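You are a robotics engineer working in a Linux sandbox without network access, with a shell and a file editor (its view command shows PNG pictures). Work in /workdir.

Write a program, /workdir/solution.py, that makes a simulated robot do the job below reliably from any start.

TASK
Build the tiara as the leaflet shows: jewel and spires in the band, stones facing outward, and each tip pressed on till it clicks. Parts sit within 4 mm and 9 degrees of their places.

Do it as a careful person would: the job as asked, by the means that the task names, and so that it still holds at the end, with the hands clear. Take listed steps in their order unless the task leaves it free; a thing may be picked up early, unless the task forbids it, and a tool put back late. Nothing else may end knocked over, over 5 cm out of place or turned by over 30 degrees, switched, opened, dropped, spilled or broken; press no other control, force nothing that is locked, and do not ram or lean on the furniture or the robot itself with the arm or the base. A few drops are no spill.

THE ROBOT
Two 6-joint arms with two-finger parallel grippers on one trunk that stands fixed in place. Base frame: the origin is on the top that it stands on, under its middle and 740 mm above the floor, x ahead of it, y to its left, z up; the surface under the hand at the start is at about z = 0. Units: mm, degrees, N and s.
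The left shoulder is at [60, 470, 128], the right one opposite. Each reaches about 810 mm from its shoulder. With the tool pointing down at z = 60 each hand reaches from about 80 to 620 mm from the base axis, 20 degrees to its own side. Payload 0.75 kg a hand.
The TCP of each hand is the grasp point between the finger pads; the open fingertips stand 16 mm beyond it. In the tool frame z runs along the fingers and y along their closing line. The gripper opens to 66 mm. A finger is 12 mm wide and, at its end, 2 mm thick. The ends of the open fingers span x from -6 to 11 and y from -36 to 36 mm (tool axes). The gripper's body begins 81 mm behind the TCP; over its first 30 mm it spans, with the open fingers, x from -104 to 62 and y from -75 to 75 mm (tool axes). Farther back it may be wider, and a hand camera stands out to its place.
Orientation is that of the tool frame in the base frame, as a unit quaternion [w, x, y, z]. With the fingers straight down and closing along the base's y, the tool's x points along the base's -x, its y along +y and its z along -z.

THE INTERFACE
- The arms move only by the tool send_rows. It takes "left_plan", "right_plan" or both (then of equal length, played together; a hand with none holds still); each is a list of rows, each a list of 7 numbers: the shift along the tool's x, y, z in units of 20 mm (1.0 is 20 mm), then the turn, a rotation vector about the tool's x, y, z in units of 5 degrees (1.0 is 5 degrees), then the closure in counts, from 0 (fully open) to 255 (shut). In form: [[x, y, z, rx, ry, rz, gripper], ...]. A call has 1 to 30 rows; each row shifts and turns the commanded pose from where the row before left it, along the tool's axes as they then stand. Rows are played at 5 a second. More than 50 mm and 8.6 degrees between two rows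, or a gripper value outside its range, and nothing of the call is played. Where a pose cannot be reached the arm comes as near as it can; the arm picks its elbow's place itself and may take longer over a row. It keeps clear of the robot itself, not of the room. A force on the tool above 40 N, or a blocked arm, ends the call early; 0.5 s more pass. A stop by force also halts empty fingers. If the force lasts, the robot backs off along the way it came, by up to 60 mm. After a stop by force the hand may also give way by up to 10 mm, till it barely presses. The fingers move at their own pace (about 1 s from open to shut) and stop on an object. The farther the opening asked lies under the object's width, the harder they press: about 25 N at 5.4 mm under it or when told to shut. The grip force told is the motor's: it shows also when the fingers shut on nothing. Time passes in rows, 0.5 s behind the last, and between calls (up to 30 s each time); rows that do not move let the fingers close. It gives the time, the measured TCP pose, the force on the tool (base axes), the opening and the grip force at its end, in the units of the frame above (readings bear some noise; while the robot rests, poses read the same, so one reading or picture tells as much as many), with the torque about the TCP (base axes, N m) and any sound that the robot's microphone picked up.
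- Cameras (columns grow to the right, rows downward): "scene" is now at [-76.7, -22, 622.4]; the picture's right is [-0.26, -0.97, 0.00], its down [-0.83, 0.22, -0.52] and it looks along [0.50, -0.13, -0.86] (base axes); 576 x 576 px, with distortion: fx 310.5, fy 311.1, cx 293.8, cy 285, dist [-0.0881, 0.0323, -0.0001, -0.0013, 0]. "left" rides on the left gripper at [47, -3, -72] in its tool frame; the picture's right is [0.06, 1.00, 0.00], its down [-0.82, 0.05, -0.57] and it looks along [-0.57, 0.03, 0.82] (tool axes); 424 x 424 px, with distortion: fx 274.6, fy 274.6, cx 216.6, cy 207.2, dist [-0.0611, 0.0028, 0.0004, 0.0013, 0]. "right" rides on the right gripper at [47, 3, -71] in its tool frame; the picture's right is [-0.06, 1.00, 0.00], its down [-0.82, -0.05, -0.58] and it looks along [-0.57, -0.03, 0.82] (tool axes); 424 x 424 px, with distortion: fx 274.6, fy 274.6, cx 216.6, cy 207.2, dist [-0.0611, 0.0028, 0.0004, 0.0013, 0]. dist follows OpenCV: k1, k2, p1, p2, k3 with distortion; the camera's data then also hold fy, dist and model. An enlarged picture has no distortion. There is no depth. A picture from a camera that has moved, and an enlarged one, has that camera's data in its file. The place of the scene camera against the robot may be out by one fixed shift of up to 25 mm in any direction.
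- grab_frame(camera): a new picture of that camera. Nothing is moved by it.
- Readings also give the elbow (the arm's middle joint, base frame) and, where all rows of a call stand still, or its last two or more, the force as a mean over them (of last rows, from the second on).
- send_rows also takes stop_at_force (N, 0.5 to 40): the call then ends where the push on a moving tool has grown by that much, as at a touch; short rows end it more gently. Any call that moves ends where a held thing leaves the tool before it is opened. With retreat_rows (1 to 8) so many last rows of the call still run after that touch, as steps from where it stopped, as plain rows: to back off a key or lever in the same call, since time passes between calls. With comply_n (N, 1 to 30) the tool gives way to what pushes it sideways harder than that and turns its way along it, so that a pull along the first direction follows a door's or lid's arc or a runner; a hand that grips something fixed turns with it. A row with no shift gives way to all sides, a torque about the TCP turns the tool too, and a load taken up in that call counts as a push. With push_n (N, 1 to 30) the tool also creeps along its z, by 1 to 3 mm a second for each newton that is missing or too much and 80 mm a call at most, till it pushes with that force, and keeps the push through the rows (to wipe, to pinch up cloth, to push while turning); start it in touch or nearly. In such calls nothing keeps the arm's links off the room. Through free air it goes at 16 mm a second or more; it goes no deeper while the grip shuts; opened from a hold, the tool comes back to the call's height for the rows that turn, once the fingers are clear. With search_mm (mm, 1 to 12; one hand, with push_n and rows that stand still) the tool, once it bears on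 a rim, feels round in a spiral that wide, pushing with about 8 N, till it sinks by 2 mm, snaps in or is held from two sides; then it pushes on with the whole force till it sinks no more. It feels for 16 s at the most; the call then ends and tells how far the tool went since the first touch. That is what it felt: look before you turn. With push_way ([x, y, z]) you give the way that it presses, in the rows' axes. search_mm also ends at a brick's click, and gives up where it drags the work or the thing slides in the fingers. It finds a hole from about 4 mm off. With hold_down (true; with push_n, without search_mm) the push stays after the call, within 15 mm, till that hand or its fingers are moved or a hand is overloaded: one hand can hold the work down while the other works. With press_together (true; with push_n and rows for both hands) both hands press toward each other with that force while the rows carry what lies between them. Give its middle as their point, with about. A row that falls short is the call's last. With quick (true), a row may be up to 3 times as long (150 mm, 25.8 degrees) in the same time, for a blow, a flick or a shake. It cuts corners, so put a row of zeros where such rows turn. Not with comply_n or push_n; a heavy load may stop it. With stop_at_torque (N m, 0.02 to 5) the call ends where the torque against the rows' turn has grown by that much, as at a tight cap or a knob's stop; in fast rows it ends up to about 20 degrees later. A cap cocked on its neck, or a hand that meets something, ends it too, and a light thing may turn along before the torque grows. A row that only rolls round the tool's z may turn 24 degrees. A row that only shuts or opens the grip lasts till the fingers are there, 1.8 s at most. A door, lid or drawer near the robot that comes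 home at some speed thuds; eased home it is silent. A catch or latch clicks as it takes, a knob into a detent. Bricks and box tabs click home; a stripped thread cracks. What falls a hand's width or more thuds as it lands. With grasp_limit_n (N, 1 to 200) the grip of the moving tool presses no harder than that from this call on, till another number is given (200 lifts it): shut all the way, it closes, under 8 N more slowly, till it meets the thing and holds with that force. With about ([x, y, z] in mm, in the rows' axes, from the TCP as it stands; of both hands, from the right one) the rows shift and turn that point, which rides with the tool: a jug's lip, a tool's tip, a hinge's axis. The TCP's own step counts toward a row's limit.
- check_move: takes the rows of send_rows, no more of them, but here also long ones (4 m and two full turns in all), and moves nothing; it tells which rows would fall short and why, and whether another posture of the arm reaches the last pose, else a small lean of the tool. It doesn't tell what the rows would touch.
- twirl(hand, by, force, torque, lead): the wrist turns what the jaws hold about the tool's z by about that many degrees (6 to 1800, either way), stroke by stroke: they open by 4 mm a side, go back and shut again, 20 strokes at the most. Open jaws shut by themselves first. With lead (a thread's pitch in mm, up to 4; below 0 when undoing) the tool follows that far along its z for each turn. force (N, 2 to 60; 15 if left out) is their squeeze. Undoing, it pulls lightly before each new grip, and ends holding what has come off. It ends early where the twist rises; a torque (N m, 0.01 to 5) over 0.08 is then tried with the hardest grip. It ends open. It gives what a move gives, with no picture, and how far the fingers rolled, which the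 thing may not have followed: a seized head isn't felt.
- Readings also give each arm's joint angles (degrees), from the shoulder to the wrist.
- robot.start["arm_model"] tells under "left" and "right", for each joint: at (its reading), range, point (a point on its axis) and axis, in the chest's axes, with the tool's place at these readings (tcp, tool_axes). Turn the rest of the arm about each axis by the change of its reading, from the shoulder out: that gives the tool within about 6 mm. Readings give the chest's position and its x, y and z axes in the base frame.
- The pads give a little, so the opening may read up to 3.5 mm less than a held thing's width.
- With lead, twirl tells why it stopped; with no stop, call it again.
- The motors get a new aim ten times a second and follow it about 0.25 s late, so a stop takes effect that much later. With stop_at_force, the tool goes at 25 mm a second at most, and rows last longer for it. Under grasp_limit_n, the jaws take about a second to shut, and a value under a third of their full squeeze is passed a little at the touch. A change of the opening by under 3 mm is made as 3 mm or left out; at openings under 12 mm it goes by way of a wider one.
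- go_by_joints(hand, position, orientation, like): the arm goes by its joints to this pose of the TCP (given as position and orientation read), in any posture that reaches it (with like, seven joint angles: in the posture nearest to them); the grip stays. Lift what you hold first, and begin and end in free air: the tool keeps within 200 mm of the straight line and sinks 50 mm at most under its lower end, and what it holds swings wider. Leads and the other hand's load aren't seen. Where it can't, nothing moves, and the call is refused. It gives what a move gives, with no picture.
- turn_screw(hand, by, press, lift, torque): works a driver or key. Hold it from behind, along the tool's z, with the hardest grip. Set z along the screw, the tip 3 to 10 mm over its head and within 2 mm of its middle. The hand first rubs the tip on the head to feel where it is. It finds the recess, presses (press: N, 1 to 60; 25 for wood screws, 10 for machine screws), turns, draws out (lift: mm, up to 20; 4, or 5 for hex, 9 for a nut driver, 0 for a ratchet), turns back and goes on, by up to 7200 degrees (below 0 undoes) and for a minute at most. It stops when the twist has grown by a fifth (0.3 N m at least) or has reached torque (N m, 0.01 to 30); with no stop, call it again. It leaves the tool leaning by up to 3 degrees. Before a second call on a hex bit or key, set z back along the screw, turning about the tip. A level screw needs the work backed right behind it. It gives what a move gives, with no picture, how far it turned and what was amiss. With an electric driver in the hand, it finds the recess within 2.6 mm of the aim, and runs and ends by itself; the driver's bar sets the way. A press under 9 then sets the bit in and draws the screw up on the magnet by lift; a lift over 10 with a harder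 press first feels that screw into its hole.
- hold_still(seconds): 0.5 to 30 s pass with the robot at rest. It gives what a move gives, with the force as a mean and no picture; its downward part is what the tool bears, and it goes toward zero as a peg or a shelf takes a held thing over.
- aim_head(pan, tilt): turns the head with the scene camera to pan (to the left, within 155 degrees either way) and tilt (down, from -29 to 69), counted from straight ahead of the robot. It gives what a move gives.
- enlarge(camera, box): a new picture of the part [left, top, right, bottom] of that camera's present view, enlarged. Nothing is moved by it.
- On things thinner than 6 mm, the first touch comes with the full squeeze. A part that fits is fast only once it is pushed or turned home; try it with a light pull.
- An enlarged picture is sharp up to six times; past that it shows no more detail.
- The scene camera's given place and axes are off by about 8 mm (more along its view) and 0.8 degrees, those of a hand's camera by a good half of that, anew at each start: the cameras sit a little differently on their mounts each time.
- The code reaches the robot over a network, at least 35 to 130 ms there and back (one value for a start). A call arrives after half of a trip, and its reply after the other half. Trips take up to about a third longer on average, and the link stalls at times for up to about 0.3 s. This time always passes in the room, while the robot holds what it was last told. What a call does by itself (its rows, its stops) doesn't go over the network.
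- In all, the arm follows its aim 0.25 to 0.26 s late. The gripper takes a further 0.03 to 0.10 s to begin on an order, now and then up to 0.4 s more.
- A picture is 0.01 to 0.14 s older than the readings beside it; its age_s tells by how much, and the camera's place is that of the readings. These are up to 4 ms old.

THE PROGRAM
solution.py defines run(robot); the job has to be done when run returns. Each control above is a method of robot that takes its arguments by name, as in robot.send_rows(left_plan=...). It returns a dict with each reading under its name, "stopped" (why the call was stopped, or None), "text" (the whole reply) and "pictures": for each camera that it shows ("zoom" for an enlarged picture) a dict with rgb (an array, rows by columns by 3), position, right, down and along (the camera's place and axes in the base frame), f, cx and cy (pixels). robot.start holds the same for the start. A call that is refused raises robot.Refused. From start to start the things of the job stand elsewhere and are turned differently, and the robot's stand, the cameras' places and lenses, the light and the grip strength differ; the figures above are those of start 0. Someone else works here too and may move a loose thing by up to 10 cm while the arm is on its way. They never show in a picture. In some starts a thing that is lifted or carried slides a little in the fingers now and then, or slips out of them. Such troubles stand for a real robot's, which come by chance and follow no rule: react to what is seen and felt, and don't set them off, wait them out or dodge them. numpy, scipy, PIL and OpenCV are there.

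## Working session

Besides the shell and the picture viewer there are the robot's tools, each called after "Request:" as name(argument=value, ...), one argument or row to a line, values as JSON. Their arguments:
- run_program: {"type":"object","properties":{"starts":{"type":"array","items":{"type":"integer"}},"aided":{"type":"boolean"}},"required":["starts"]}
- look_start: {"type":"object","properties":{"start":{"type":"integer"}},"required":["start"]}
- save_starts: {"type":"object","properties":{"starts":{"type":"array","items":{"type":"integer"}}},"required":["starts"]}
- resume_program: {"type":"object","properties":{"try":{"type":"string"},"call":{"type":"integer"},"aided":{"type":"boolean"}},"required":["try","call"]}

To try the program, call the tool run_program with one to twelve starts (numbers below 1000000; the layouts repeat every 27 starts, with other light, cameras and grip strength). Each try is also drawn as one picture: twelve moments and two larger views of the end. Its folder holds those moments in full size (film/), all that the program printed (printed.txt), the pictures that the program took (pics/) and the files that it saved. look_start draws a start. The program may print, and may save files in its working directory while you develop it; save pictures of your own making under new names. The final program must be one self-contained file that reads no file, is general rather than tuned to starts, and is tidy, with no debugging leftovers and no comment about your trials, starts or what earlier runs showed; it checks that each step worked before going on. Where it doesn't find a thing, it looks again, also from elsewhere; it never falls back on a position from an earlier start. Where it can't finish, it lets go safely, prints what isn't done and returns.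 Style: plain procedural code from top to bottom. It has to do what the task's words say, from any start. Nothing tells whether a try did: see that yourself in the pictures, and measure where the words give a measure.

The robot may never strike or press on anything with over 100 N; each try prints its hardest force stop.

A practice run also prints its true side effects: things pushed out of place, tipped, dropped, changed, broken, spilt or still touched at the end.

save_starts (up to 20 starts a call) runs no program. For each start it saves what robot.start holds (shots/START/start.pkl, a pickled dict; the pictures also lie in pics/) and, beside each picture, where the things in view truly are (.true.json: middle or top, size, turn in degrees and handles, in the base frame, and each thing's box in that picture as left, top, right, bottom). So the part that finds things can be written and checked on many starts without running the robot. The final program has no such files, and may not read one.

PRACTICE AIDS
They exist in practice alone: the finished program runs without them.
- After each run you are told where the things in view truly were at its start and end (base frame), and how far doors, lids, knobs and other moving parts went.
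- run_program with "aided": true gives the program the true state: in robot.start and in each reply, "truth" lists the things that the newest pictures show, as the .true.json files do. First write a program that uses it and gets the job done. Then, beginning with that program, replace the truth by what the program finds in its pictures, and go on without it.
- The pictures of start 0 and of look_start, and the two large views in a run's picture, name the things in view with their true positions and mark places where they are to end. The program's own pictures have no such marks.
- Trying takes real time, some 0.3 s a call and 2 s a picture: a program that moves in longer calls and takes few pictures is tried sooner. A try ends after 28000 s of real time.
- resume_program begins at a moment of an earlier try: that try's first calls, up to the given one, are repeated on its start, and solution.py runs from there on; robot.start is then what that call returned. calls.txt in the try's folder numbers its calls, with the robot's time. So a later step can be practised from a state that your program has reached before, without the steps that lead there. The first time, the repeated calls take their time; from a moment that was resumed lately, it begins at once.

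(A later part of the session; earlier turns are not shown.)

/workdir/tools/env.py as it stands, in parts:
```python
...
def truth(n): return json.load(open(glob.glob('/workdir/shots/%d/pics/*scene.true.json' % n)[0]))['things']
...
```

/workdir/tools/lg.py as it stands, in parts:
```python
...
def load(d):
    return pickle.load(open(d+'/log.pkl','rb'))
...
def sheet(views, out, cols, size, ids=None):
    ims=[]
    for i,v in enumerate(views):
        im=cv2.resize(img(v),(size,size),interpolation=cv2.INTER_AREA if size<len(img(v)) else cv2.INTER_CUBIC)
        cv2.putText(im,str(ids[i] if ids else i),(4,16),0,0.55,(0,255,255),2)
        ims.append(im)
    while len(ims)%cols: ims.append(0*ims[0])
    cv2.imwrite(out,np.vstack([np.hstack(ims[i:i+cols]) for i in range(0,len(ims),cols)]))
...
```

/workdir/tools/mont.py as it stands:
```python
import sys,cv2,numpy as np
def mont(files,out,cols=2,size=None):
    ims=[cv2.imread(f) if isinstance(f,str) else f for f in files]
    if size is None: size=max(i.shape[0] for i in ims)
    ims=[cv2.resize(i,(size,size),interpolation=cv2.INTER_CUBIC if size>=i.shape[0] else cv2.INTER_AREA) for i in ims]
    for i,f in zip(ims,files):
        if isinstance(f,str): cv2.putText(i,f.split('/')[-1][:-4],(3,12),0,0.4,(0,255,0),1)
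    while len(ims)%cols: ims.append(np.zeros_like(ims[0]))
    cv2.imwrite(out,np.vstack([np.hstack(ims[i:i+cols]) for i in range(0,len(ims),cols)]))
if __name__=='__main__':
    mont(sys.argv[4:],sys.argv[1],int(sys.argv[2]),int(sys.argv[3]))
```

```bash
cd /workdir; cat e7.py e9.py tools/env.py tools/lg.py
```

```text
PAD = np.array([3.55, 0, 12.7])
def run(robot):
    cell = Record(robot=robot, parts=[])
    cell.left, cell.right = cell.arms = [make_arm(robot, 'left'), make_arm(robot, 'right')]
    start_filter(cell)
    try: body(cell)
    finally: dump(cell)
def others(cell): return cell.parts + cell.fixtures
def state(tag, cell, arm, target=None):
    note(tag, 'err', gap_between(target, tool_of(arm)) if target is not None else tool_of(arm)[:3, 3], 'F', arm.force, 'w', arm.opening, cell.reply[arm.name + '_grip_force'], 'dq', arm.q - arm.aim)
def aim_views(views):
    for v in views: v.pose = v.pose @ pose((-v.slip[0], -v.slip[1], 0))
def score(cell, arm, T, cloud, w):
    qs = [nominal_joints(arm, shifted(T, Z * dz)) for dz in (0, 24)]
    if any(q is None for q in qs): return -1
    s = min(joint_room(arm, q) for q in qs) / 8
    if s < 0: return s
    q = joints_for(arm, T, qs[0])
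    if q is None: return -1
    L = limbs(arm, q, w)
    return min(s, clearance(cell, L[:2], cloud, 4) + 2.5, clearance(cell, L[2:], cloud, 10) - 4)
def plan(cell, part, starts, goals, grasps, ow, arms=None):
    best = None
    for arm in arms or cell.arms:
        cloud = obstacles(cell, arm, [part])
        for G, bonus in grasps:
            a = max(((score(cell, arm, S @ G, cloud, ow[0]), i) for i, S in enumerate(starts)))
            if a[0] < 0.5: continue
            b = max(((score(cell, arm, S @ G, cloud, ow[1]), i) for i, S in enumerate(goals)))
            s = min(a[0], b[0])
            if s > 0.5 and (best is None or s + bonus > best[0]): best = (s + bonus, arm, G, a[1], b[1])
    return best
def find_tip(cell, name, c, views):
    best = None
    for d in [Z] + [heading(a) for a in range(0, 360, 30)]:
        t = thing(name, frame(c - d * HEIGHTS[name] / 2, Z if d[2] < .9 else X, d))
        t.pose[2, 3] = ground(cell, c) + (0 if d[2] > .9 else 6.9)
        DBG.keep = False
        s = fit(views, t, others(cell), freedom(np.eye(4), (2, 2, .1), (.1, .1, 10 * (d[2] < .9)), d * 8), 0.3)
        DBG.keep = True
        if best is None or s > best[0]: best = (s, t)
    note('tip', name, best[0], best[1].pose[:3, 3], best[1].pose[:3, 2]); return best[1]
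def spire(cell, band, k, part):
    name = part.name; DBG.tag = name
    g = HEIGHTS[part.name] - PIN - 13
    s, arm, G, _, _ = plan(cell, part, [part.pose], [band.pose @ SOCKETS[k] @ pose(Z * SEAT)], [(tool_pose(Z * g, 90 * side, lean) @ pose(-FINGER_END), -abs(lean - 25) / 30) for side in (1, -1) for lean in (-20, 0, 15, 25, 35, 45, 55)], (14, 9))
    note('====', name, arm.name, s, 'tool z', G[:3, 2])
    park(cell, cell.left if arm is cell.right else cell.right)
    T = part.pose @ G; up = HEIGHTS[name] + 12 - g
    travel(cell, arm, shifted(T, Z * up), 24)
    mid = carry(part.pose, Z * HEIGHTS[name] * 0.55)
    fit(look_from_all(cell, mid, HEIGHTS[name]), part, others(cell), freedom(part.pose, (1.5, 1.5, .1), (1.5, 1.5, 1), Z * 7), 0.2)
    T = part.pose @ G
    set_grip(cell, arm, 16); glide(cell, arm, T); home_in(cell, arm, T, FINGER_END, 0.7, 3); state('at grasp', cell, arm, T)
    set_grip(cell, arm, 0); state('shut', cell, arm, T)
    arm.load, arm.hold = part, inverse(tool_of(arm)) @ part.pose
    glide(cell, arm, shifted(T, Z * 26), stride=4, free=False); state('lifted', cell, arm, shifted(T, Z * 26))
    seat = band.pose @ SOCKETS[k] @ pose(Z * SEAT); hover = shifted(seat, Z * (SOCKET_TOP - SEAT + 9))
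    travel(cell, arm, shifted(hover, Z * 8) @ inverse(arm.hold))
    glide(cell, arm, hover @ inverse(arm.hold))
    part.pose = tool_of(arm) @ arm.hold
    views = look_from_all(cell, carry(part.pose, Z * 8), 60)
    fit(views, band, others(cell), freedom(band.pose, (.5, .5, .1), (.05, .05, .3)), 0.3); aim_views(views)
    fit(views, part, others(cell), freedom(part.pose, (.8, .8, .8), (2, 2, 2), part.pose[:3, :3] @ Z * g), 0.04)
    arm.hold = inverse(tool_of(arm)) @ part.pose; note('hold vs plan', gap_between(np.eye(4), G @ arm.hold))
    seat = band.pose @ SOCKETS[k] @ pose(Z * SEAT); low = shifted(seat, Z * (SOCKET_TOP - SEAT + 1.8)) @ inverse(arm.hold)
    glide(cell, arm, low); home_in(cell, arm, low, arm.hold[:3, 3], 0.45)
    for dz in (9, 4, -1.5):
        T = shifted(seat, Z * dz) @ inverse(arm.hold); glide(cell, arm, T, stride=2, free=False); state('down %d' % dz, cell, arm, T)
    set_grip(cell, arm, 11); arm.load = None; state('open', cell, arm, seat @ inverse(arm.hold))
    glide(cell, arm, shifted(tool_of(arm), Z * up), free=False); part.pose = seat
def tip(cell, name, c, sp, mode):
    DBG.tag = name; c = np.array(c, float); R = cell.right
    park(cell, cell.left); park(cell, R)
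    t = find_tip(cell, name, c, look_from_all(cell, c, 60)); cell.parts.append(t)
    lying = t.pose[2, 2] < 0.5; g = 10 if name == 'crystal tip' else 8
    spin = [pose(turn=Z * a) for a in range(0, 360, 15)]
    seat = sp.pose @ pose(Z * (HEIGHTS[sp.name] - PIN))
    grasps = [(tool_pose(Z * g, az, sg * lean) @ pose(-PAD), sg * .5 - abs(lean - (50 if lying else 25)) / 15) for az, sg in ((0, 1), (180, -1)) for lean in ((42, 50, 57) if lying else (0, 15, 25, 35))]
    starts = [t.pose] if lying else [t.pose @ s for s in spin]
    s, arm, G, i, j = plan(cell, t, starts, [seat @ s for s in spin], grasps, (24, 20), [R]); t.pose = starts[i]
    note('====', name, s, 'tool z', G[:3, 2], 'x', G[:3, 0], j)
    T = t.pose @ G
    travel(cell, arm, shifted(T, Z * 30), 30)
    views = look_from_all(cell, carry(t.pose, Z * 8), 40)
    fit(views, t, others(cell), freedom(np.eye(4), (1.5, 1.5, .1), (.1, .1, 5 * lying), t.pose[:3, 2] * 8), 0.3)
    T = t.pose @ G
    set_grip(cell, arm, 24); glide(cell, arm, shifted(T, Z * 12)); home_in(cell, arm, shifted(T, Z * 12), PAD, 1, 3)
    glide(cell, arm, T, stride=3, free=False); state('at grasp', cell, arm, T); look(cell, arm, carry(T, PAD), 40)
    set_grip(cell, arm, 0); state('shut', cell, arm, T); look(cell, arm, carry(T, PAD), 40)
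    arm.load, arm.hold = t, inverse(tool_of(arm)) @ t.pose; arm.hold[1, 3] = 0
    glide(cell, arm, shifted(T, Z * 26), stride=4, free=False); state('lifted', cell, arm, shifted(T, Z * 26))
    travel(cell, arm, shifted(seat @ spin[j], Z * 24) @ inverse(arm.hold))
    glide(cell, arm, shifted(seat @ spin[j], Z * 13) @ inverse(arm.hold))
    for it in range(2):
        t.pose = tool_of(arm) @ arm.hold
        views = look_from_all(cell, carry(seat, Z * 3), 56)
        fit(views, sp, others(cell), freedom(sp.pose, (.3, .3, .3), (1.2, 1.2, 1), Z * 7), 0.3); aim_views(views)
        fit(views, t, others(cell), freedom(tool_of(arm), (1, .3, 1), (2, 5, 2), t.pose[:3, 2] * g), 0.04)
        arm.hold = inverse(tool_of(arm)) @ t.pose; note('hold vs plan', gap_between(np.eye(4), G @ arm.hold))
        seat = sp.pose @ pose(Z * (HEIGHTS[sp.name] - PIN)); goal = frame(seat[:3, 3], t.pose[:3, 0], seat[:3, 2]) @ inverse(arm.hold)
        low = shifted(goal, Z * 8); glide(cell, arm, low); home_in(cell, arm, low, arm.hold[:3, 3], 0.5)
    look_from_all(cell, carry(seat, Z * 3), 40)
    for dz, F in ((5, 0), (2.5, 0), (0, 0), (0, 3), (0, 6), (0, 9), (0, 12), (0, 15), (0, 18), (0, 22), (0, 26)):
        T = shifted(goal, Z * dz); glide(cell, arm, T, stride=2, free=False, push=F); state('down %.1f %d' % (dz, F), cell, arm, goal)
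        if F in (0, 6, 12, 18): look(cell, arm, carry(seat, Z * 3), 40)
        if 'click' in cell.reply['text'] or (mode == 'tap'): 
            if dz == 0: break
    look_from_all(cell, carry(seat, Z * 3), 40)
    glide(cell, arm, goal, free=False); state('back', cell, arm, goal)
    set_grip(cell, arm, 22); arm.load = None; t.pose = goal @ arm.hold
    glide(cell, arm, shifted(goal, Z * 26), free=False)
    look_from_all(cell, carry(seat, Z * 3), 56)
    if mode == 'tap':
        set_grip(cell, arm, 0)
        top = carry(seat, Z * HEIGHTS[name]); G0 = tool_pose(top, azimuth_of(goal[:3, 0]), 0) @ pose(-FINGER_END)
        glide(cell, arm, shifted(G0, Z * 15)); glide(cell, arm, shifted(G0, Z * 6)); home_in(cell, arm, shifted(G0, Z * 6), FINGER_END, 0.5)
        for dz, F in ((2.5, 0), (0, 0), (0, 3), (0, 6), (0, 9), (0, 12), (0, 15), (0, 18), (0, 22), (0, 26)):
            glide(cell, arm, shifted(G0, Z * dz), stride=2, free=False, push=F); state('tap %.1f %d' % (dz, F), cell, arm, G0)
            if 'click' in cell.reply['text']: break
        glide(cell, arm, shifted(G0, Z * 20), free=False); set_grip(cell, arm, 30); look_from_all(cell, carry(seat, Z * 3), 56)
def body(cell):
    get_ready(cell); L, R = cell.arms
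    band = thing('band', pose((335.4, -164.8, 8.2), Z * 180)); cell.parts.append(band)
    fit(look_from_all(cell, band.pose[:3, 3], 190), band, others(cell), freedom(band.pose, (2, 2, .2), (.05, .05, 1.5)), 0.3)
    P = cell.parts
    spire(cell, band, 0, P[0]); spire(cell, band, 1, P[9]); spire(cell, band, -1, P[8])
    tip(cell, 'pearl tip', (401.5, -444, 16), P[9], 'grip')
    tip(cell, 'pearl tip', (203.5, -480, 8), P[8], 'tap')
    tip(cell, 'crystal tip', (443.5, -492, 7), P[0], 'grip')
    park(cell, L); park(cell, R)
PAD = np.array([3.55, 0, 12.7])
def run(robot):
    cell = Record(robot=robot, parts=[])
    cell.left, cell.right = cell.arms = [make_arm(robot, 'left'), make_arm(robot, 'right')]
    start_filter(cell)
    try: body(cell)
    finally: dump(cell)
def others(cell): return cell.parts + cell.fixtures
def state(tag, cell, arm, target=None):
    note(tag, 'err', gap_between(target, tool_of(arm)) if target is not None else tool_of(arm)[:3, 3], 'F', arm.force, 'w', arm.opening, cell.reply[arm.name + '_grip_force'], 'dq', arm.q - arm.aim)
def aim_views(views):
    for v in views: v.pose = v.pose @ pose((-v.slip[0], -v.slip[1], 0))
def score(cell, arm, T, cloud, w):
    qs = [nominal_joints(arm, shifted(T, Z * dz)) for dz in (0, 24)]
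    if any(q is None for q in qs): return -1
    s = min(joint_room(arm, q) for q in qs) / 8
    if s < 0: return s
    q = joints_for(arm, T, qs[0])
    if q is None: return -1
    L = limbs(arm, q, w)
    return min(s, clearance(cell, L[:2], cloud, 4) + 2.5, clearance(cell, L[2:], cloud, 10) - 4)
def plan(cell, part, starts, goals, grasps, ow, arms=None):
    best = None
    for arm in arms or cell.arms:
        cloud = obstacles(cell, arm, [part])
        for G, bonus in grasps:
            a = max(((score(cell, arm, S @ G, cloud, ow[0]), i) for i, S in enumerate(starts)))
            if a[0] < 0.5: continue
            b = max(((score(cell, arm, S @ G, cloud, ow[1]), i) for i, S in enumerate(goals)))
            s = min(a[0], b[0])
            if s > 0.5 and (best is None or s + bonus > best[0]): best = (s + bonus, arm, G, a[1], b[1])
    return best

def ask(cell, arm, targets):
    rows, last = [], chain(arm.links, arm.aim)[-1]
    for t in targets:
        step = inverse(last) @ t; rows.append([*map(float, step[:3, 3] / 20), *map(float, turn_of(step) / 5), arm.grip]); last = t
    r = cell.robot.check_move(**{arm.name + '_plan': rows}); note('CHECK', {k: v for k, v in r.items() if k != 'pictures'})
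def body(cell):
    truth = cell.robot.start['truth']; truth = truth['things'] if isinstance(truth, dict) else truth
    get_ready(cell); L, R = cell.arms
    if True:
        ask(cell, R, [chain(R.links, np.array(q, float))[-1] for q in ([10, -17, 138, -7, 76, 86], [19, -16, 148, -17, 70, 151], [19, -10, 150, -17, 63, 153], [19, -6, 151, -17, 60, 153])])
    DBG.tag = 'grid'
    for x in (170, 310, 450):
        for y in (-490, -320, -150, 20): look(cell, None, np.array([x, y, 5.]), 230)
    b = [t for t in truth if t['name'] == 'tiara band'][0]
    az = b['yaw'] - 90; c = np.array(b['centre']) - 12 * heading(az) + [4.5, 0, 0]; c[2] = 8.2 - b['tilt'] * 0.4
    band = thing('band', pose(c, Z * az)); cell.parts.append(band); DBG.tag = 'band'
    views = look_from_all(cell, c, 230)
    for k in (1, .4): fit(views, band, others(cell), freedom(band.pose, (3 * k, 3 * k, .3 + b['tilt'] / 4), (.05 + b['tilt'] * k / 1.5, .05 + b['tilt'] * k / 1.5, 2 * k)), 0.3)
    DBG.tag = 'over'
    for p, azim in (((230, -480, 0), 180), ((400, -480, 0), 180), ((400, -280, 0), 180), ((210, -280, 0), 150), ((400, -90, 0), 200), ((200, -90, 0), 130)):
        T = facing(R, np.array(p, float), azim, -20, 270, 0.25)
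        if feasible(cell, R, T, obstacles(cell, R), margin=14) is not None: travel(cell, R, T); look(cell, R, np.array(p, float), 280)
    for t in truth:
        if t['name'].endswith('tip'):
            p = np.array(t['centre']) + [4.5, 0, 0]; DBG.tag = 'tip %s %s %s' % (t['name'], t['centre'], (t['yaw'], t['tilt'])); n = 0
            for azim in (180, 270, 90, 0, 225, 135):
                T = tool_pose(p + Z * 45, azim, 10)
                q = feasible(cell, R, T, obstacles(cell, R), margin=16)
                if q is not None and q[2] < 143 and n < 2:
                    travel(cell, R, T); look(cell, R, p, 50); n += 1
    park(cell, R); DBG.tag = 'move'
    mat = cell.mats[BAND_MAT][:3, 3]
    goals = [pose(mat + [-10, 5, 0.2], Z * a) for a in (230, 215, 200)]
    grasps = [(SOCKETS[k] @ tool_pose(Z * 5, 90 * s, lean) @ pose(-FINGER_END), -abs(lean) / 30) for k in (-4, -3, -2, -1, 1, 2, 3, 4) for s in (1, -1) for lean in (0, 20, -20)]
    s, arm, G, i, j = plan(cell, band, [band.pose], goals, grasps, (22, 22)); note('plan', s, arm.name, j)
    T = band.pose @ G; travel(cell, arm, shifted(T, Z * 30), 26)
    fit(look_from_all(cell, carry(T, FINGER_END), 90), band, others(cell), freedom(band.pose, (.5, .5, .2), (.2, .2, .4)), 0.3)
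    T = band.pose @ G; glide(cell, arm, shifted(T, Z * 16)); glide(cell, arm, T, free=False); state('at', cell, arm, T); set_grip(cell, arm, 0); state('shut', cell, arm, T)
    arm.load, arm.hold = band, inverse(tool_of(arm)) @ band.pose
    glide(cell, arm, shifted(T, Z * 30), free=False)
    travel(cell, arm, shifted(goals[j], Z * 30) @ inverse(arm.hold)); band.pose = tool_of(arm) @ arm.hold
    fit(look_from_all(cell, band.pose[:3, 3], 230), band, others(cell), freedom(band.pose, (1, 1, 1), (2, 2, 2), tool_of(arm)[:3, 3] - band.pose[:3, 3]), 0.3)
    T = goals[j] @ inverse(arm.hold); glide(cell, arm, T, free=False); state('down', cell, arm, T); set_grip(cell, arm, 22); arm.load = None; band.pose = goals[j]
    park(cell, arm)
    fit(look_from_all(cell, band.pose[:3, 3], 230), band, others(cell), freedom(band.pose, (2, 2, .2), (.1, .1, 2)), 0.3)
# loads the program's sources into one namespace for offline work
import sys, pickle, glob, json, os, time
sys.path.insert(0,'/workdir/tools')
for _f in sorted(glob.glob('/workdir/src/[0-9]*.py'))+['/workdir/src/dbg.py']:
    exec(compile(open(_f).read(), _f, 'exec'))
from mont import mont
def unplain(x):
    if isinstance(x, dict) and x.get('__rec'): return Record(**{k: unplain(v) for k, v in x.items() if k != '__rec'})
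    if isinstance(x, list): return [unplain(v) for v in x]
    return x
def load(d):
    L = pickle.load(open(d + '/log.pkl', 'rb'))
    cell = L['cell'] if isinstance(L['cell'], Record) else unplain(L['cell'])
    cell.left, cell.right = cell.arms
    cell.robot = Record(start=L['start'])
    views = []
    for i, v in enumerate(L['views']):
        r = Record(**v); r.index = i; r.limbs = [l for a, (q, w) in zip(cell.arms, v.get('arms', ())) for l in limbs(a, q, w) if a.name != v['arm'] or l.name == 'finger']; r.arm = getattr(cell, v['arm']) if v['arm'] else None
        views.append(r)
    cell.fits = L.get('fits')
    for p in getattr(cell, 'parts', []) + getattr(cell, 'fixtures', []): p.shape = SHAPES[p.name]
    return cell, views, L['moves']
def pic(v):
    v.rgb = cv2.imdecode(v.png, 1)[:, :, ::-1].astype(np.float32); return v
def plane(v, T, xr, yr, g=0.05, grid=2):
    """picture laid on the xy plane of pose T, with a grid; x to the right, y up"""
    xs = np.arange(xr[0], xr[1], g); ys = np.arange(yr[1], yr[0], -g)
    x, y = np.meshgrid(xs, ys)
    px = project(v, carry(T, np.dstack([x, y, 0 * x]))).astype(np.float32)
    im = cv2.remap(pic(v).rgb, px, None, cv2.INTER_CUBIC).clip(0, 255).astype(np.uint8)[:, :, ::-1].copy()
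    o = im.copy()
    for a in np.arange(np.ceil(xr[0] / grid) * grid, xr[1], grid):
        c = int(round((a - xr[0]) / g)); cv2.line(o, (c, 0), (c, 9999), (0, 255, 0), 1); cv2.putText(im, '%g' % a, (c + 2, 12), 0, 0.38, (0, 255, 255), 1); cv2.putText(o, '%g' % a, (c + 2, 12), 0, 0.38, (0, 255, 255), 1)
    for a in np.arange(np.ceil(yr[0] / grid) * grid, yr[1], grid):
        c = int(round((yr[1] - a) / g)); cv2.line(o, (0, c), (9999, c), (0, 255, 0), 1); cv2.putText(im, '%g' % a, (2, c - 2), 0, 0.38, (0, 255, 255), 1); cv2.putText(o, '%g' % a, (2, c - 2), 0, 0.38, (0, 255, 255), 1)
    return cv2.addWeighted(im, 0.7, o, 0.3, 0)
def side(ims, out='/workdir/v/s.png'):
    h = max(i.shape[0] for i in ims)
    cv2.imwrite(out, np.hstack([np.vstack([i, np.zeros((h - len(i), i.shape[1], 3), np.uint8)]) for i in ims]))
def triangulate(vs, pxs):
    A = np.zeros((3, 3)); b = np.zeros(3)
    for v, p in zip(vs, pxs):
        r = rays(v, np.array(p, float)); M = np.eye(3) - np.outer(r, r); A += M; b += M @ v.pose[:3, 3]
    return np.linalg.solve(A, b)
def pic(v):
    if getattr(v,'rgb',None) is None: v.rgb = cv2.imdecode(v.png, 1)[:, :, ::-1].astype(np.float32); v.gradients = None
    return v
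def draw(V, *fits, k=2, crop=False):
    """pictures of the fits' views with the model's points: green where borne out"""
    ims = {}
    for F in fits:
        n = 0
        for i, P, pts in zip(F['views'], F['poses'], F['points']):
            v = pic(V[i]); v = Record(**vars(v)); v.pose = P
            if i not in ims:
                ims[i] = cv2.resize(v.rgb[:, :, ::-1].astype(np.uint8), None, fx=k, fy=k, interpolation=cv2.INTER_CUBIC)
                cv2.putText(ims[i], '%d %s %.2f' % (i, F['name'], F['fitness'].mean()), (3, 14), 0, 0.5, (0, 255, 255), 1)
            for p, f in zip(project(v, pts), F['fitness'][n:]):
                cv2.circle(ims[i], tuple(int(c) for c in np.round(((p + 0.5) * k - 0.5) * 16)), 14, (0, 255, 0) if f > 0.4 else (0, 0, 255), -1, cv2.LINE_AA, 4)
            n += len(pts)
    return list(ims.values())
def tune(score, params, steps, rounds=3, show=True):
    """coordinate search; params dict, steps dict"""
    best = score(params)
    for r in range(rounds):
        for k, s in steps.items():
            s = s * 0.5 ** r
            for sign in (1, -1):
                ok = False
                for _ in range(6):
                    p = dict(params); p[k] += sign * s; v = score(p)
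                    if v <= best: break
                    best, params, ok = v, p, True
                if ok: break
        if show: print('%.3f' % best, {k: round(float(v), 2) for k, v in params.items()})
    score(params)
    return params
class Still:
    """a robot that only gives enlargements of its start pictures"""
    def __init__(s, n): s.start = pickle.load(open('/workdir/shots/%d/start.pkl' % n, 'rb')); s.n = n
    def enlarge(s, camera, box):
        p = s.start['pictures'][camera]; n = len(p['rgb']); k = n / (box[2] - box[0])
        K = np.array([[p['f'], 0, p['cx']], [0, p.get('fy', p['f']), p['cy']], [0, 0, 1]])
        K2 = np.array([[p['f'] * k, 0, (p['cx'] - box[0] + .5) * k - .5], [0, p['f'] * k, (p['cy'] - box[1] + .5) * k - .5], [0, 0, 1]])
        return {'pictures': {'zoom': dict(p, rgb=cv2.undistort(np.array(p['rgb']), K, np.array(p['dist']), None, K2), f=K2[0, 0], cx=K2[0, 2], cy=K2[1, 2])}}
def truth(n): return json.load(open(glob.glob('/workdir/shots/%d/pics/*scene.true.json' % n)[0]))['things']
def still_cell(n):
    robot = Still(n); cell = Record(robot=robot)
    cell.left, cell.right = cell.arms = [make_arm(robot, 'left'), make_arm(robot, 'right')]
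    start_filter(cell); return cell
import pickle, numpy as np, cv2, sys
sys.path.insert(0,'/workdir/tools')
from mont import mont
def load(d):
    return pickle.load(open(d+'/log.pkl','rb'))
def img(v): return cv2.imdecode(v['png'],1)
def sheet(views, out, cols, size, ids=None):
    ims=[]
    for i,v in enumerate(views):
        im=cv2.resize(img(v),(size,size),interpolation=cv2.INTER_AREA if size<len(img(v)) else cv2.INTER_CUBIC)
        cv2.putText(im,str(ids[i] if ids else i),(4,16),0,0.55,(0,255,255),2)
        ims.append(im)
    while len(ims)%cols: ims.append(0*ims[0])
    cv2.imwrite(out,np.vstack([np.hstack(ims[i:i+cols]) for i in range(0,len(ims),cols)]))
if __name__=='__main__':
    L=load(sys.argv[1]); sel=sys.argv[2]
    if sel[0].isdigit():
        ids=[]
        for p in sel.split(','):
            a=p.split('-'); ids+=list(range(int(a[0]),int(a[-1])+1))
    else: ids=[i for i,v in enumerate(L['views']) if v['tag']==sel]
    print(ids, img(L['views'][ids[0]]).shape)
    sheet([L['views'][i] for i in ids],'/workdir/v/s.png',int(sys.argv[3]),int(sys.argv[4]),ids)
```

```bash
cd /workdir; export OMP_NUM_THREADS=1; python tools/lg.py runs/015_start0 grid 4 400; cp v/s.png v/a.png; python - <<'E'
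import sys; sys.path.insert(0,'tools')
import pickle
for s in (0,2,3,13):
    L=pickle.load(open('runs/015_start%d/log.pkl'%s,'rb'))
    print(s,[(i,v['tag'][:60]) for i,v in enumerate(L['views']) if v['tag'].startswith('tip')], [i for i,v in enumerate(L['views']) if v['tag']=='over'], [i for i,v in enumerate(L['views']) if v['tag']=='grid'])
E
ls runs; ls runs/015_start0
```

```text
[22, 23, 24, 25, 26, 27, 28, 29, 30, 31, 32, 33] (576, 576, 3)
0 [(41, 'tip crystal tip [352.0, -433.0, 7.0] (142.0, 90)'), (42, 'tip crystal tip [352.0, -433.0, 7.0] (142.0, 90)'), (43, 'tip pearl tip [292.0, -349.0, 16.0] (-56.0, 0)'), (44, 'tip pearl tip [292.0, -349.0, 16.0] (-56.0, 0)'), (45, 'tip crystal tip [350.0, -342.0, 15.0] (-50.0, 90)'), (46, 'tip crystal tip [350.0, -342.0, 15.0] (-50.0, 90)'), (47, 'tip pearl tip [359.0, -396.0, 16.0] (-62.0, 0)'), (48, 'tip pearl tip [359.0, -396.0, 16.0] (-62.0, 0)'), (49, 'tip crystal tip [195.0, -177.0, 15.0] (-123.0, 90)'), (50, 'tip crystal tip [195.0, -177.0, 15.0] (-123.0, 90)'), (51, 'tip crystal tip [195.0, -177.0, 15.0] (-123.0, 90)')] [37, 38, 39, 40] [22, 23, 24, 25, 26, 27, 28, 29, 30, 31, 32, 33]
2 [(39, 'tip crystal tip [232.0, -308.0, 15.0] (70.0, 90)'), (40, 'tip crystal tip [232.0, -308.0, 15.0] (70.0, 90)'), (41, 'tip crystal tip [263.0, -421.0, 7.0] (-99.0, 90)'), (42, 'tip crystal tip [263.0, -421.0, 7.0] (-99.0, 90)'), (43, 'tip crystal tip [263.0, -421.0, 7.0] (-99.0, 90)')] [36, 37, 38] [21, 22, 23, 24, 25, 26, 27, 28, 29, 30, 31, 32]
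3 [(45, 'tip crystal tip [150.0, -213.0, 7.0] (36.0, 90)'), (46, 'tip crystal tip [150.0, -213.0, 7.0] (36.0, 90)'), (47, 'tip pearl tip [237.0, -206.0, 16.0] (-32.0, 0)'), (48, 'tip pearl tip [237.0, -206.0, 16.0] (-32.0, 0)'), (49, 'tip crystal tip [266.0, -338.0, 15.0] (103.0, 90)'), (50, 'tip crystal tip [266.0, -338.0, 15.0] (103.0, 90)'), (51, 'tip crystal tip [176.0, -322.0, 7.0] (-94.0, 90)'), (52, 'tip crystal tip [176.0, -322.0, 7.0] (-94.0, 90)')] [40, 41, 42, 43, 44] [25, 26, 27, 28, 29, 30, 31, 32, 33, 34, 35, 36]
13 [(44, 'tip crystal tip [328.0, -503.0, 9.0] (-75.0, 149)'), (45, 'tip crystal tip [328.0, -503.0, 9.0] (-75.0, 149)'), (46, 'tip pearl tip [361.0, -490.0, 8.0] (-25.0, 0)'), (47, 'tip pearl tip [361.0, -490.0, 8.0] (-25.0, 0)'), (48, 'tip pearl tip [367.0, -441.0, 16.0] (128.0, 0)'), (49, 'tip pearl tip [367.0, -441.0, 16.0] (128.0, 0)'), (50, 'tip crystal tip [261.0, -152.0, 15.0] (40.0, 90)'), (51, 'tip crystal tip [261.0, -152.0, 15.0] (40.0, 90)'), (52, 'tip crystal tip [261.0, -152.0, 15.0] (40.0, 90)')] [39, 40, 41, 42, 43] [24, 25, 26, 27, 28, 29, 30, 31, 32, 33, 34, 35]
002_start1
004_start0
005_start0
006_start0
006_start10
006_start17
007_start17
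007_start3
008_start17
009_start17
010_start17
011_start17
012_start17
013_start10
013_start17
013_start3
014_start17
015_start0
015_start10
015_start13
015_start2
015_start3
015_start8
016_start17
calls.txt
film
film.png
log.pkl
notes.txt
pics
printed.txt
solution.py
```

View /workdir/v/a.png

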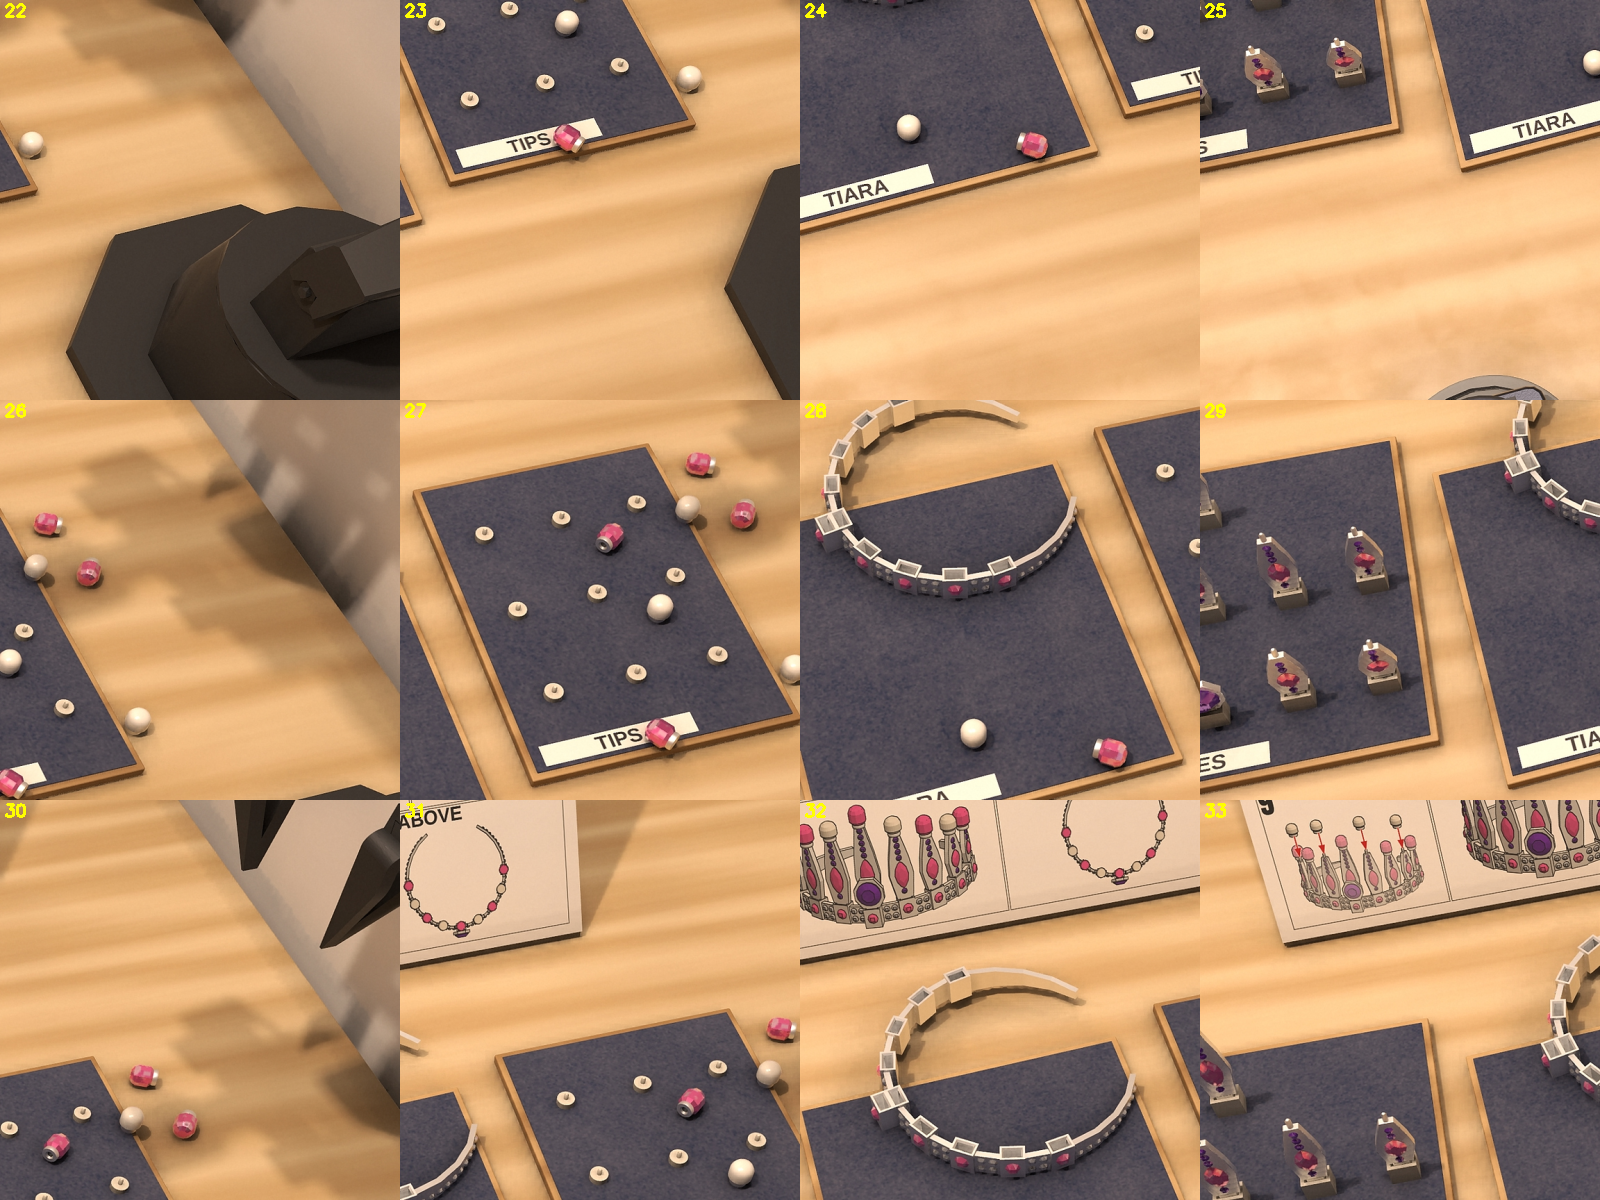

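```bash
cd /workdir; export OMP_NUM_THREADS=1; python - <<'E'
import sys; sys.path.insert(0,'tools')
from lg import *
vs=[];ids=[]
for s,I in ((0,(41,42,45,46,49,50)),(3,(45,46,49,51)),(13,(44,45))):
    L=load('runs/015_start%d'%s)
    vs+=[L['views'][i] for i in I]; ids+=['%d:%d'%(s,i) for i in I]
sheet(vs,'v/s.png',4,400,ids)
E
```

```text
(no output)
```

View /workdir/v/s.png

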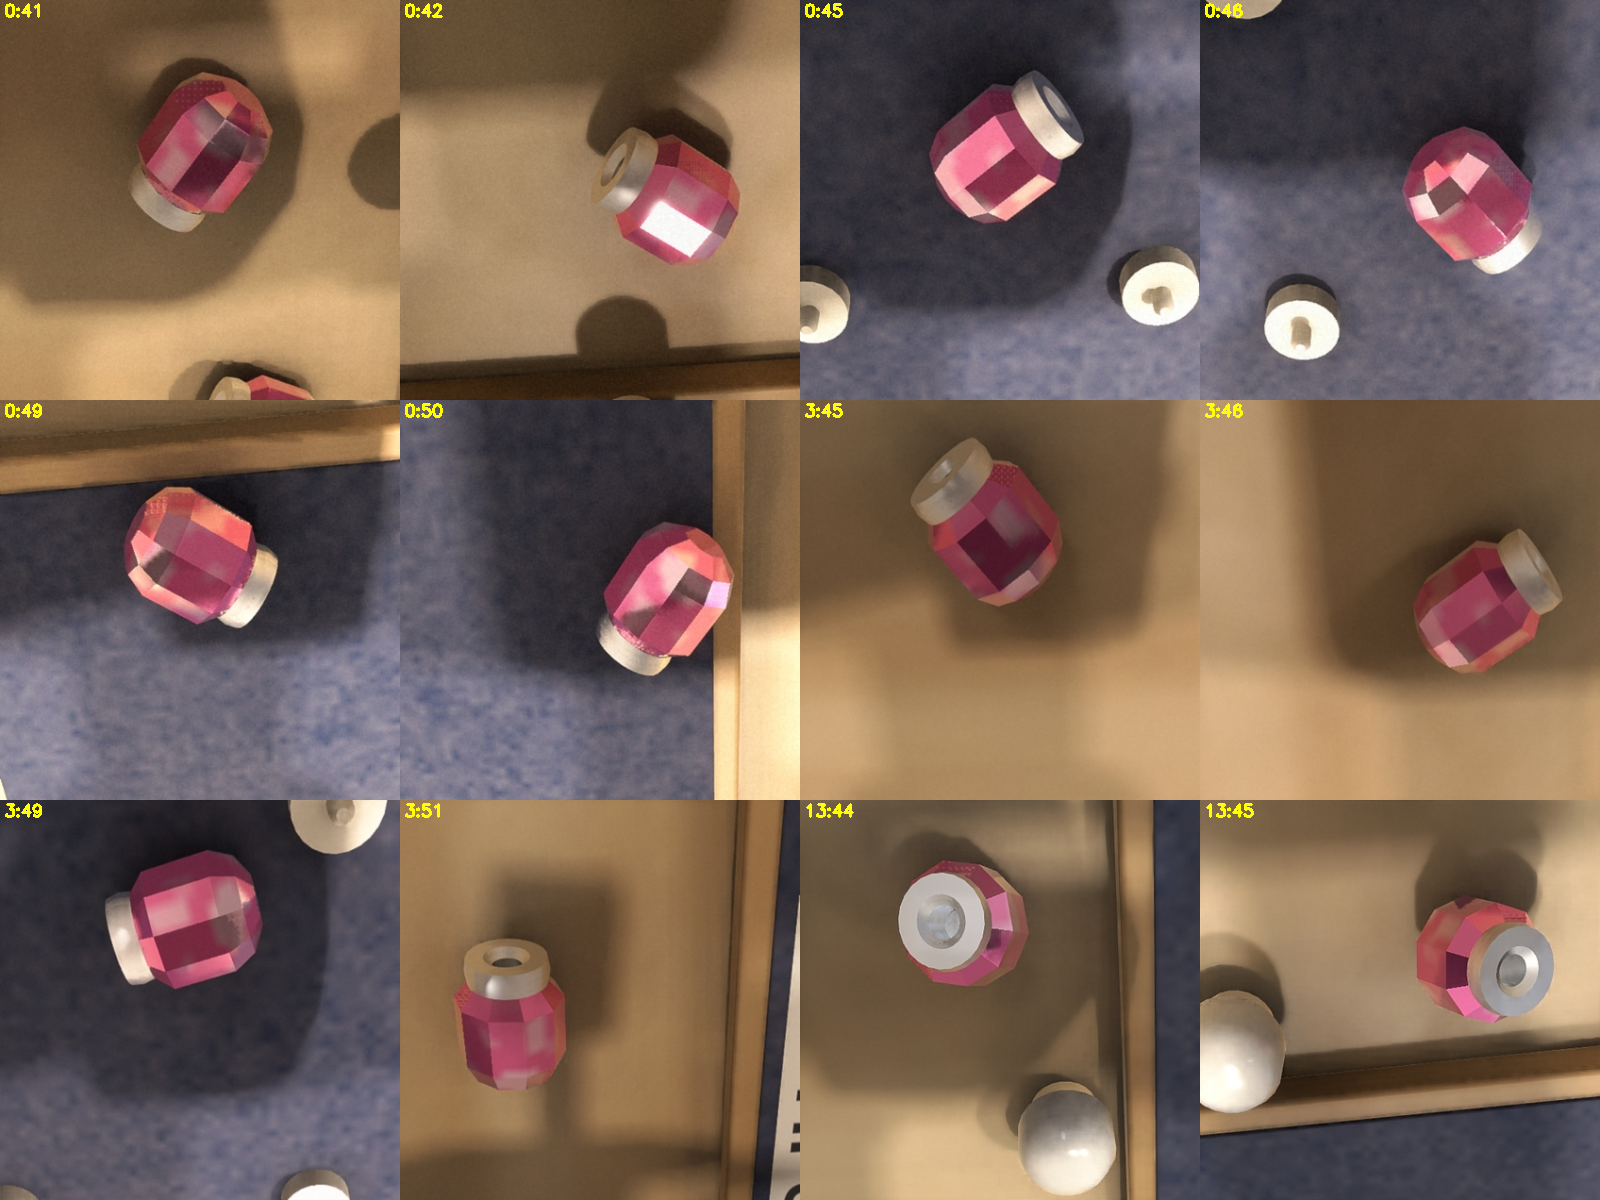

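```bash
cd /workdir; export OMP_NUM_THREADS=1; python - <<'E'
exec(open('tools/env.py').read())
import collections
C=collections.Counter()
for n in range(27):
    for t in truth(n):
        if t['name'].endswith('tip'): C[(t['name'],t['tilt'],t['centre'][2])]+=1
for k in sorted(C): print(k,C[k])
print([ (t['name'],t.get('size')) for t in truth(0)])
print(truth(0)[0])
print([ (n,[t['tilt'] for t in truth(n) if t['name']=='tiara band']) for n in range(27)])
E
tail -5 runs/015_start0/notes.txt; grep -c . runs/015_start0/calls.txt
```

```text
('crystal tip', 0, 9.0) 2
('crystal tip', 90, 7.0) 52
('crystal tip', 90, 15.0) 24
('crystal tip', 92, 7.0) 1
('crystal tip', 149, 9.0) 2
('pearl tip', 0, 8.0) 32
('pearl tip', 0, 16.0) 14
('pearl tip', 90, 7.0) 6
('pearl tip', 90, 15.0) 1
('pearl tip', 149, 8.0) 1
[('tiara band', [154.0, 150.0, 17.0]), ('front jewel', [25.0, 9.0, 38.0]), ('shortest spire', [21.0, 4.0, 46.0]), ('short spire', [21.0, 4.0, 56.0]), ('medium spire', [21.0, 4.0, 64.0]), ('tall spire', [21.0, 4.0, 75.0]), ('tallest spire', [21.0, 4.0, 87.0]), ('tall spire', [21.0, 4.0, 75.0]), ('medium spire', [21.0, 4.0, 64.0]), ('short spire', [21.0, 4.0, 56.0]), ('shortest spire', [21.0, 4.0, 46.0]), ('crystal tip', [14.0, 14.0, 17.0]), ('pearl tip', [14.0, 14.0, 15.0]), ('crystal tip', [14.0, 14.0, 17.0]), ('pearl tip', [14.0, 14.0, 15.0]), ('crystal tip', [14.0, 14.0, 17.0])]
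{'name': 'tiara band', 'centre': [391.0, -130.0, 17.0], 'size': [154.0, 150.0, 17.0], 'yaw': -169.0, 'tilt': 0, 'foot_top_z': [8.0, 25.0], 'box': [251, 212, 316, 263]}
[(0, [0]), (1, [0]), (2, [7]), (3, [0]), (4, [0]), (5, [0]), (6, [0]), (7, [0]), (8, [0]), (9, [0]), (10, [0]), (11, [0]), (12, [0]), (13, [0]), (14, [0]), (15, [0]), (16, [0]), (17, [0]), (18, [0]), (19, [0]), (20, [0]), (21, [0]), (22, [0]), (23, [0]), (24, [0]), (25, [0]), (26, [0])]
[99 v58] fit 5 band views [55, 56, 57] n [527, 433, 514] score 0.50 moved [-0.07  1.71 -0.7  -0.48 -0.26 -0.09] slack 0.28
[100 v58] down err [ 0.69 -0.04  1.12  0.02 -0.07 -0.03] F [0.5 0.4 3.8] w 8.9 24.9 dq [-0.13  0.29  0.1  -0.25  0.37  0.16]
[105 v59] cal right 709 756 rms 0.16 surprise 5.3 True
[108 v62] fit 6 band views [59, 60, 61] n [556, 545, 585] score 0.46 moved [0.86 1.52 0.08 0.01 0.07 0.09] slack 0.20
real 96 s
109
```

```bash
cd /workdir; export OMP_NUM_THREADS=1; python - <<'E'
exec(open('tools/env.py').read())
for n in range(0,27,1):
    st=pickle.load(open('shots/%d/start.pkl'%n,'rb')); out=[]
    for c in ('scene','left','right'):
        rgb=np.asarray(st['pictures'][c]['rgb'],np.float32)+6
        blue=np.log(rgb[...,2]/rgb[...,0]); red=np.log(rgb[...,0]/rgb[...,1]); light=rgb.mean(2); b=light>80
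        w=np.percentile(blue[b],10); m=b&(blue<=w+.1)
        out.append('%5.2f %4.2f %3.0f %.2f'%(w,np.median(red[m]),np.median(light[m]),m.mean()))
    print(n,' | '.join(out))
E
```

```text
0 -0.64 0.25 185 0.20 | -0.61 0.23 162 0.20 | -0.62 0.22 138 0.18
1 -0.41 0.13 200 0.18 | -0.65 0.27 160 0.20 | -0.65 0.26 135 0.21
2 -0.58 0.22 141 0.20 | -0.58 0.23 127 0.26 | -0.53 0.19 136 0.20
3 -0.53 0.20 168 0.18 | -0.58 0.22 144 0.20 | -0.64 0.24 138 0.21
4 -0.60 0.25 188 0.15 | -0.65 0.25 158 0.21 | -0.60 0.21 153 0.22
5 -0.55 0.22 163 0.18 | -0.57 0.21 150 0.17 | -0.54 0.19 133 0.18
6 -0.63 0.28 152 0.19 | -0.61 0.25 140 0.21 | -0.64 0.25 143 0.19
7 -0.38 0.11 186 0.20 | -0.42 0.16 186 0.21 | -0.53 0.19 139 0.18
8 -0.65 0.27 167 0.17 | -0.64 0.25 163 0.14 | -0.55 0.20 157 0.21
9 -0.59 0.23 165 0.15 | -0.57 0.20 149 0.20 | -0.63 0.21 169 0.22
10 -0.46 0.19 179 0.15 | -0.48 0.19 171 0.15 | -0.57 0.20 168 0.21
11 -0.52 0.20 165 0.17 | -0.56 0.20 147 0.23 | -0.56 0.21 150 0.20
12 -0.48 0.15 164 0.21 | -0.54 0.18 155 0.21 | -0.60 0.20 134 0.25
13 -0.50 0.20 179 0.20 | -0.48 0.18 151 0.18 | -0.52 0.18 139 0.18
14 -0.57 0.23 153 0.16 | -0.60 0.24 159 0.22 | -0.65 0.25 149 0.22
15 -0.48 0.20 186 0.18 | -0.52 0.20 153 0.25 | -0.55 0.22 178 0.22
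16 -0.51 0.21 184 0.18 | -0.52 0.20 150 0.13 | -0.54 0.21 171 0.22
17 -0.55 0.21 176 0.17 | -0.59 0.22 153 0.21 | -0.53 0.18 165 0.22
18 -0.51 0.20 166 0.21 | -0.57 0.21 160 0.15 | -0.65 0.26 117 0.20
19 -0.53 0.24 179 0.14 | -0.53 0.21 155 0.30 | -0.58 0.22 150 0.25
20 -0.49 0.20 176 0.18 | -0.52 0.18 174 0.23 | -0.56 0.21 140 0.21
21 -0.51 0.21 163 0.17 | -0.56 0.21 149 0.19 | -0.57 0.20 145 0.27
22 -0.50 0.19 157 0.23 | -0.57 0.22 138 0.26 | -0.54 0.21 143 0.24
23 -0.53 0.19 185 0.21 | -0.62 0.24 156 0.22 | -0.55 0.20 168 0.20
24 -0.49 0.18 181 0.16 | -0.59 0.22 158 0.16 | -0.60 0.23 193 0.17
25 -0.46 0.16 155 0.19 | -0.49 0.18 157 0.21 | -0.58 0.24 130 0.20
26 -0.43 0.17 175 0.20 | -0.46 0.18 160 0.20 | -0.51 0.20 133 0.19
```

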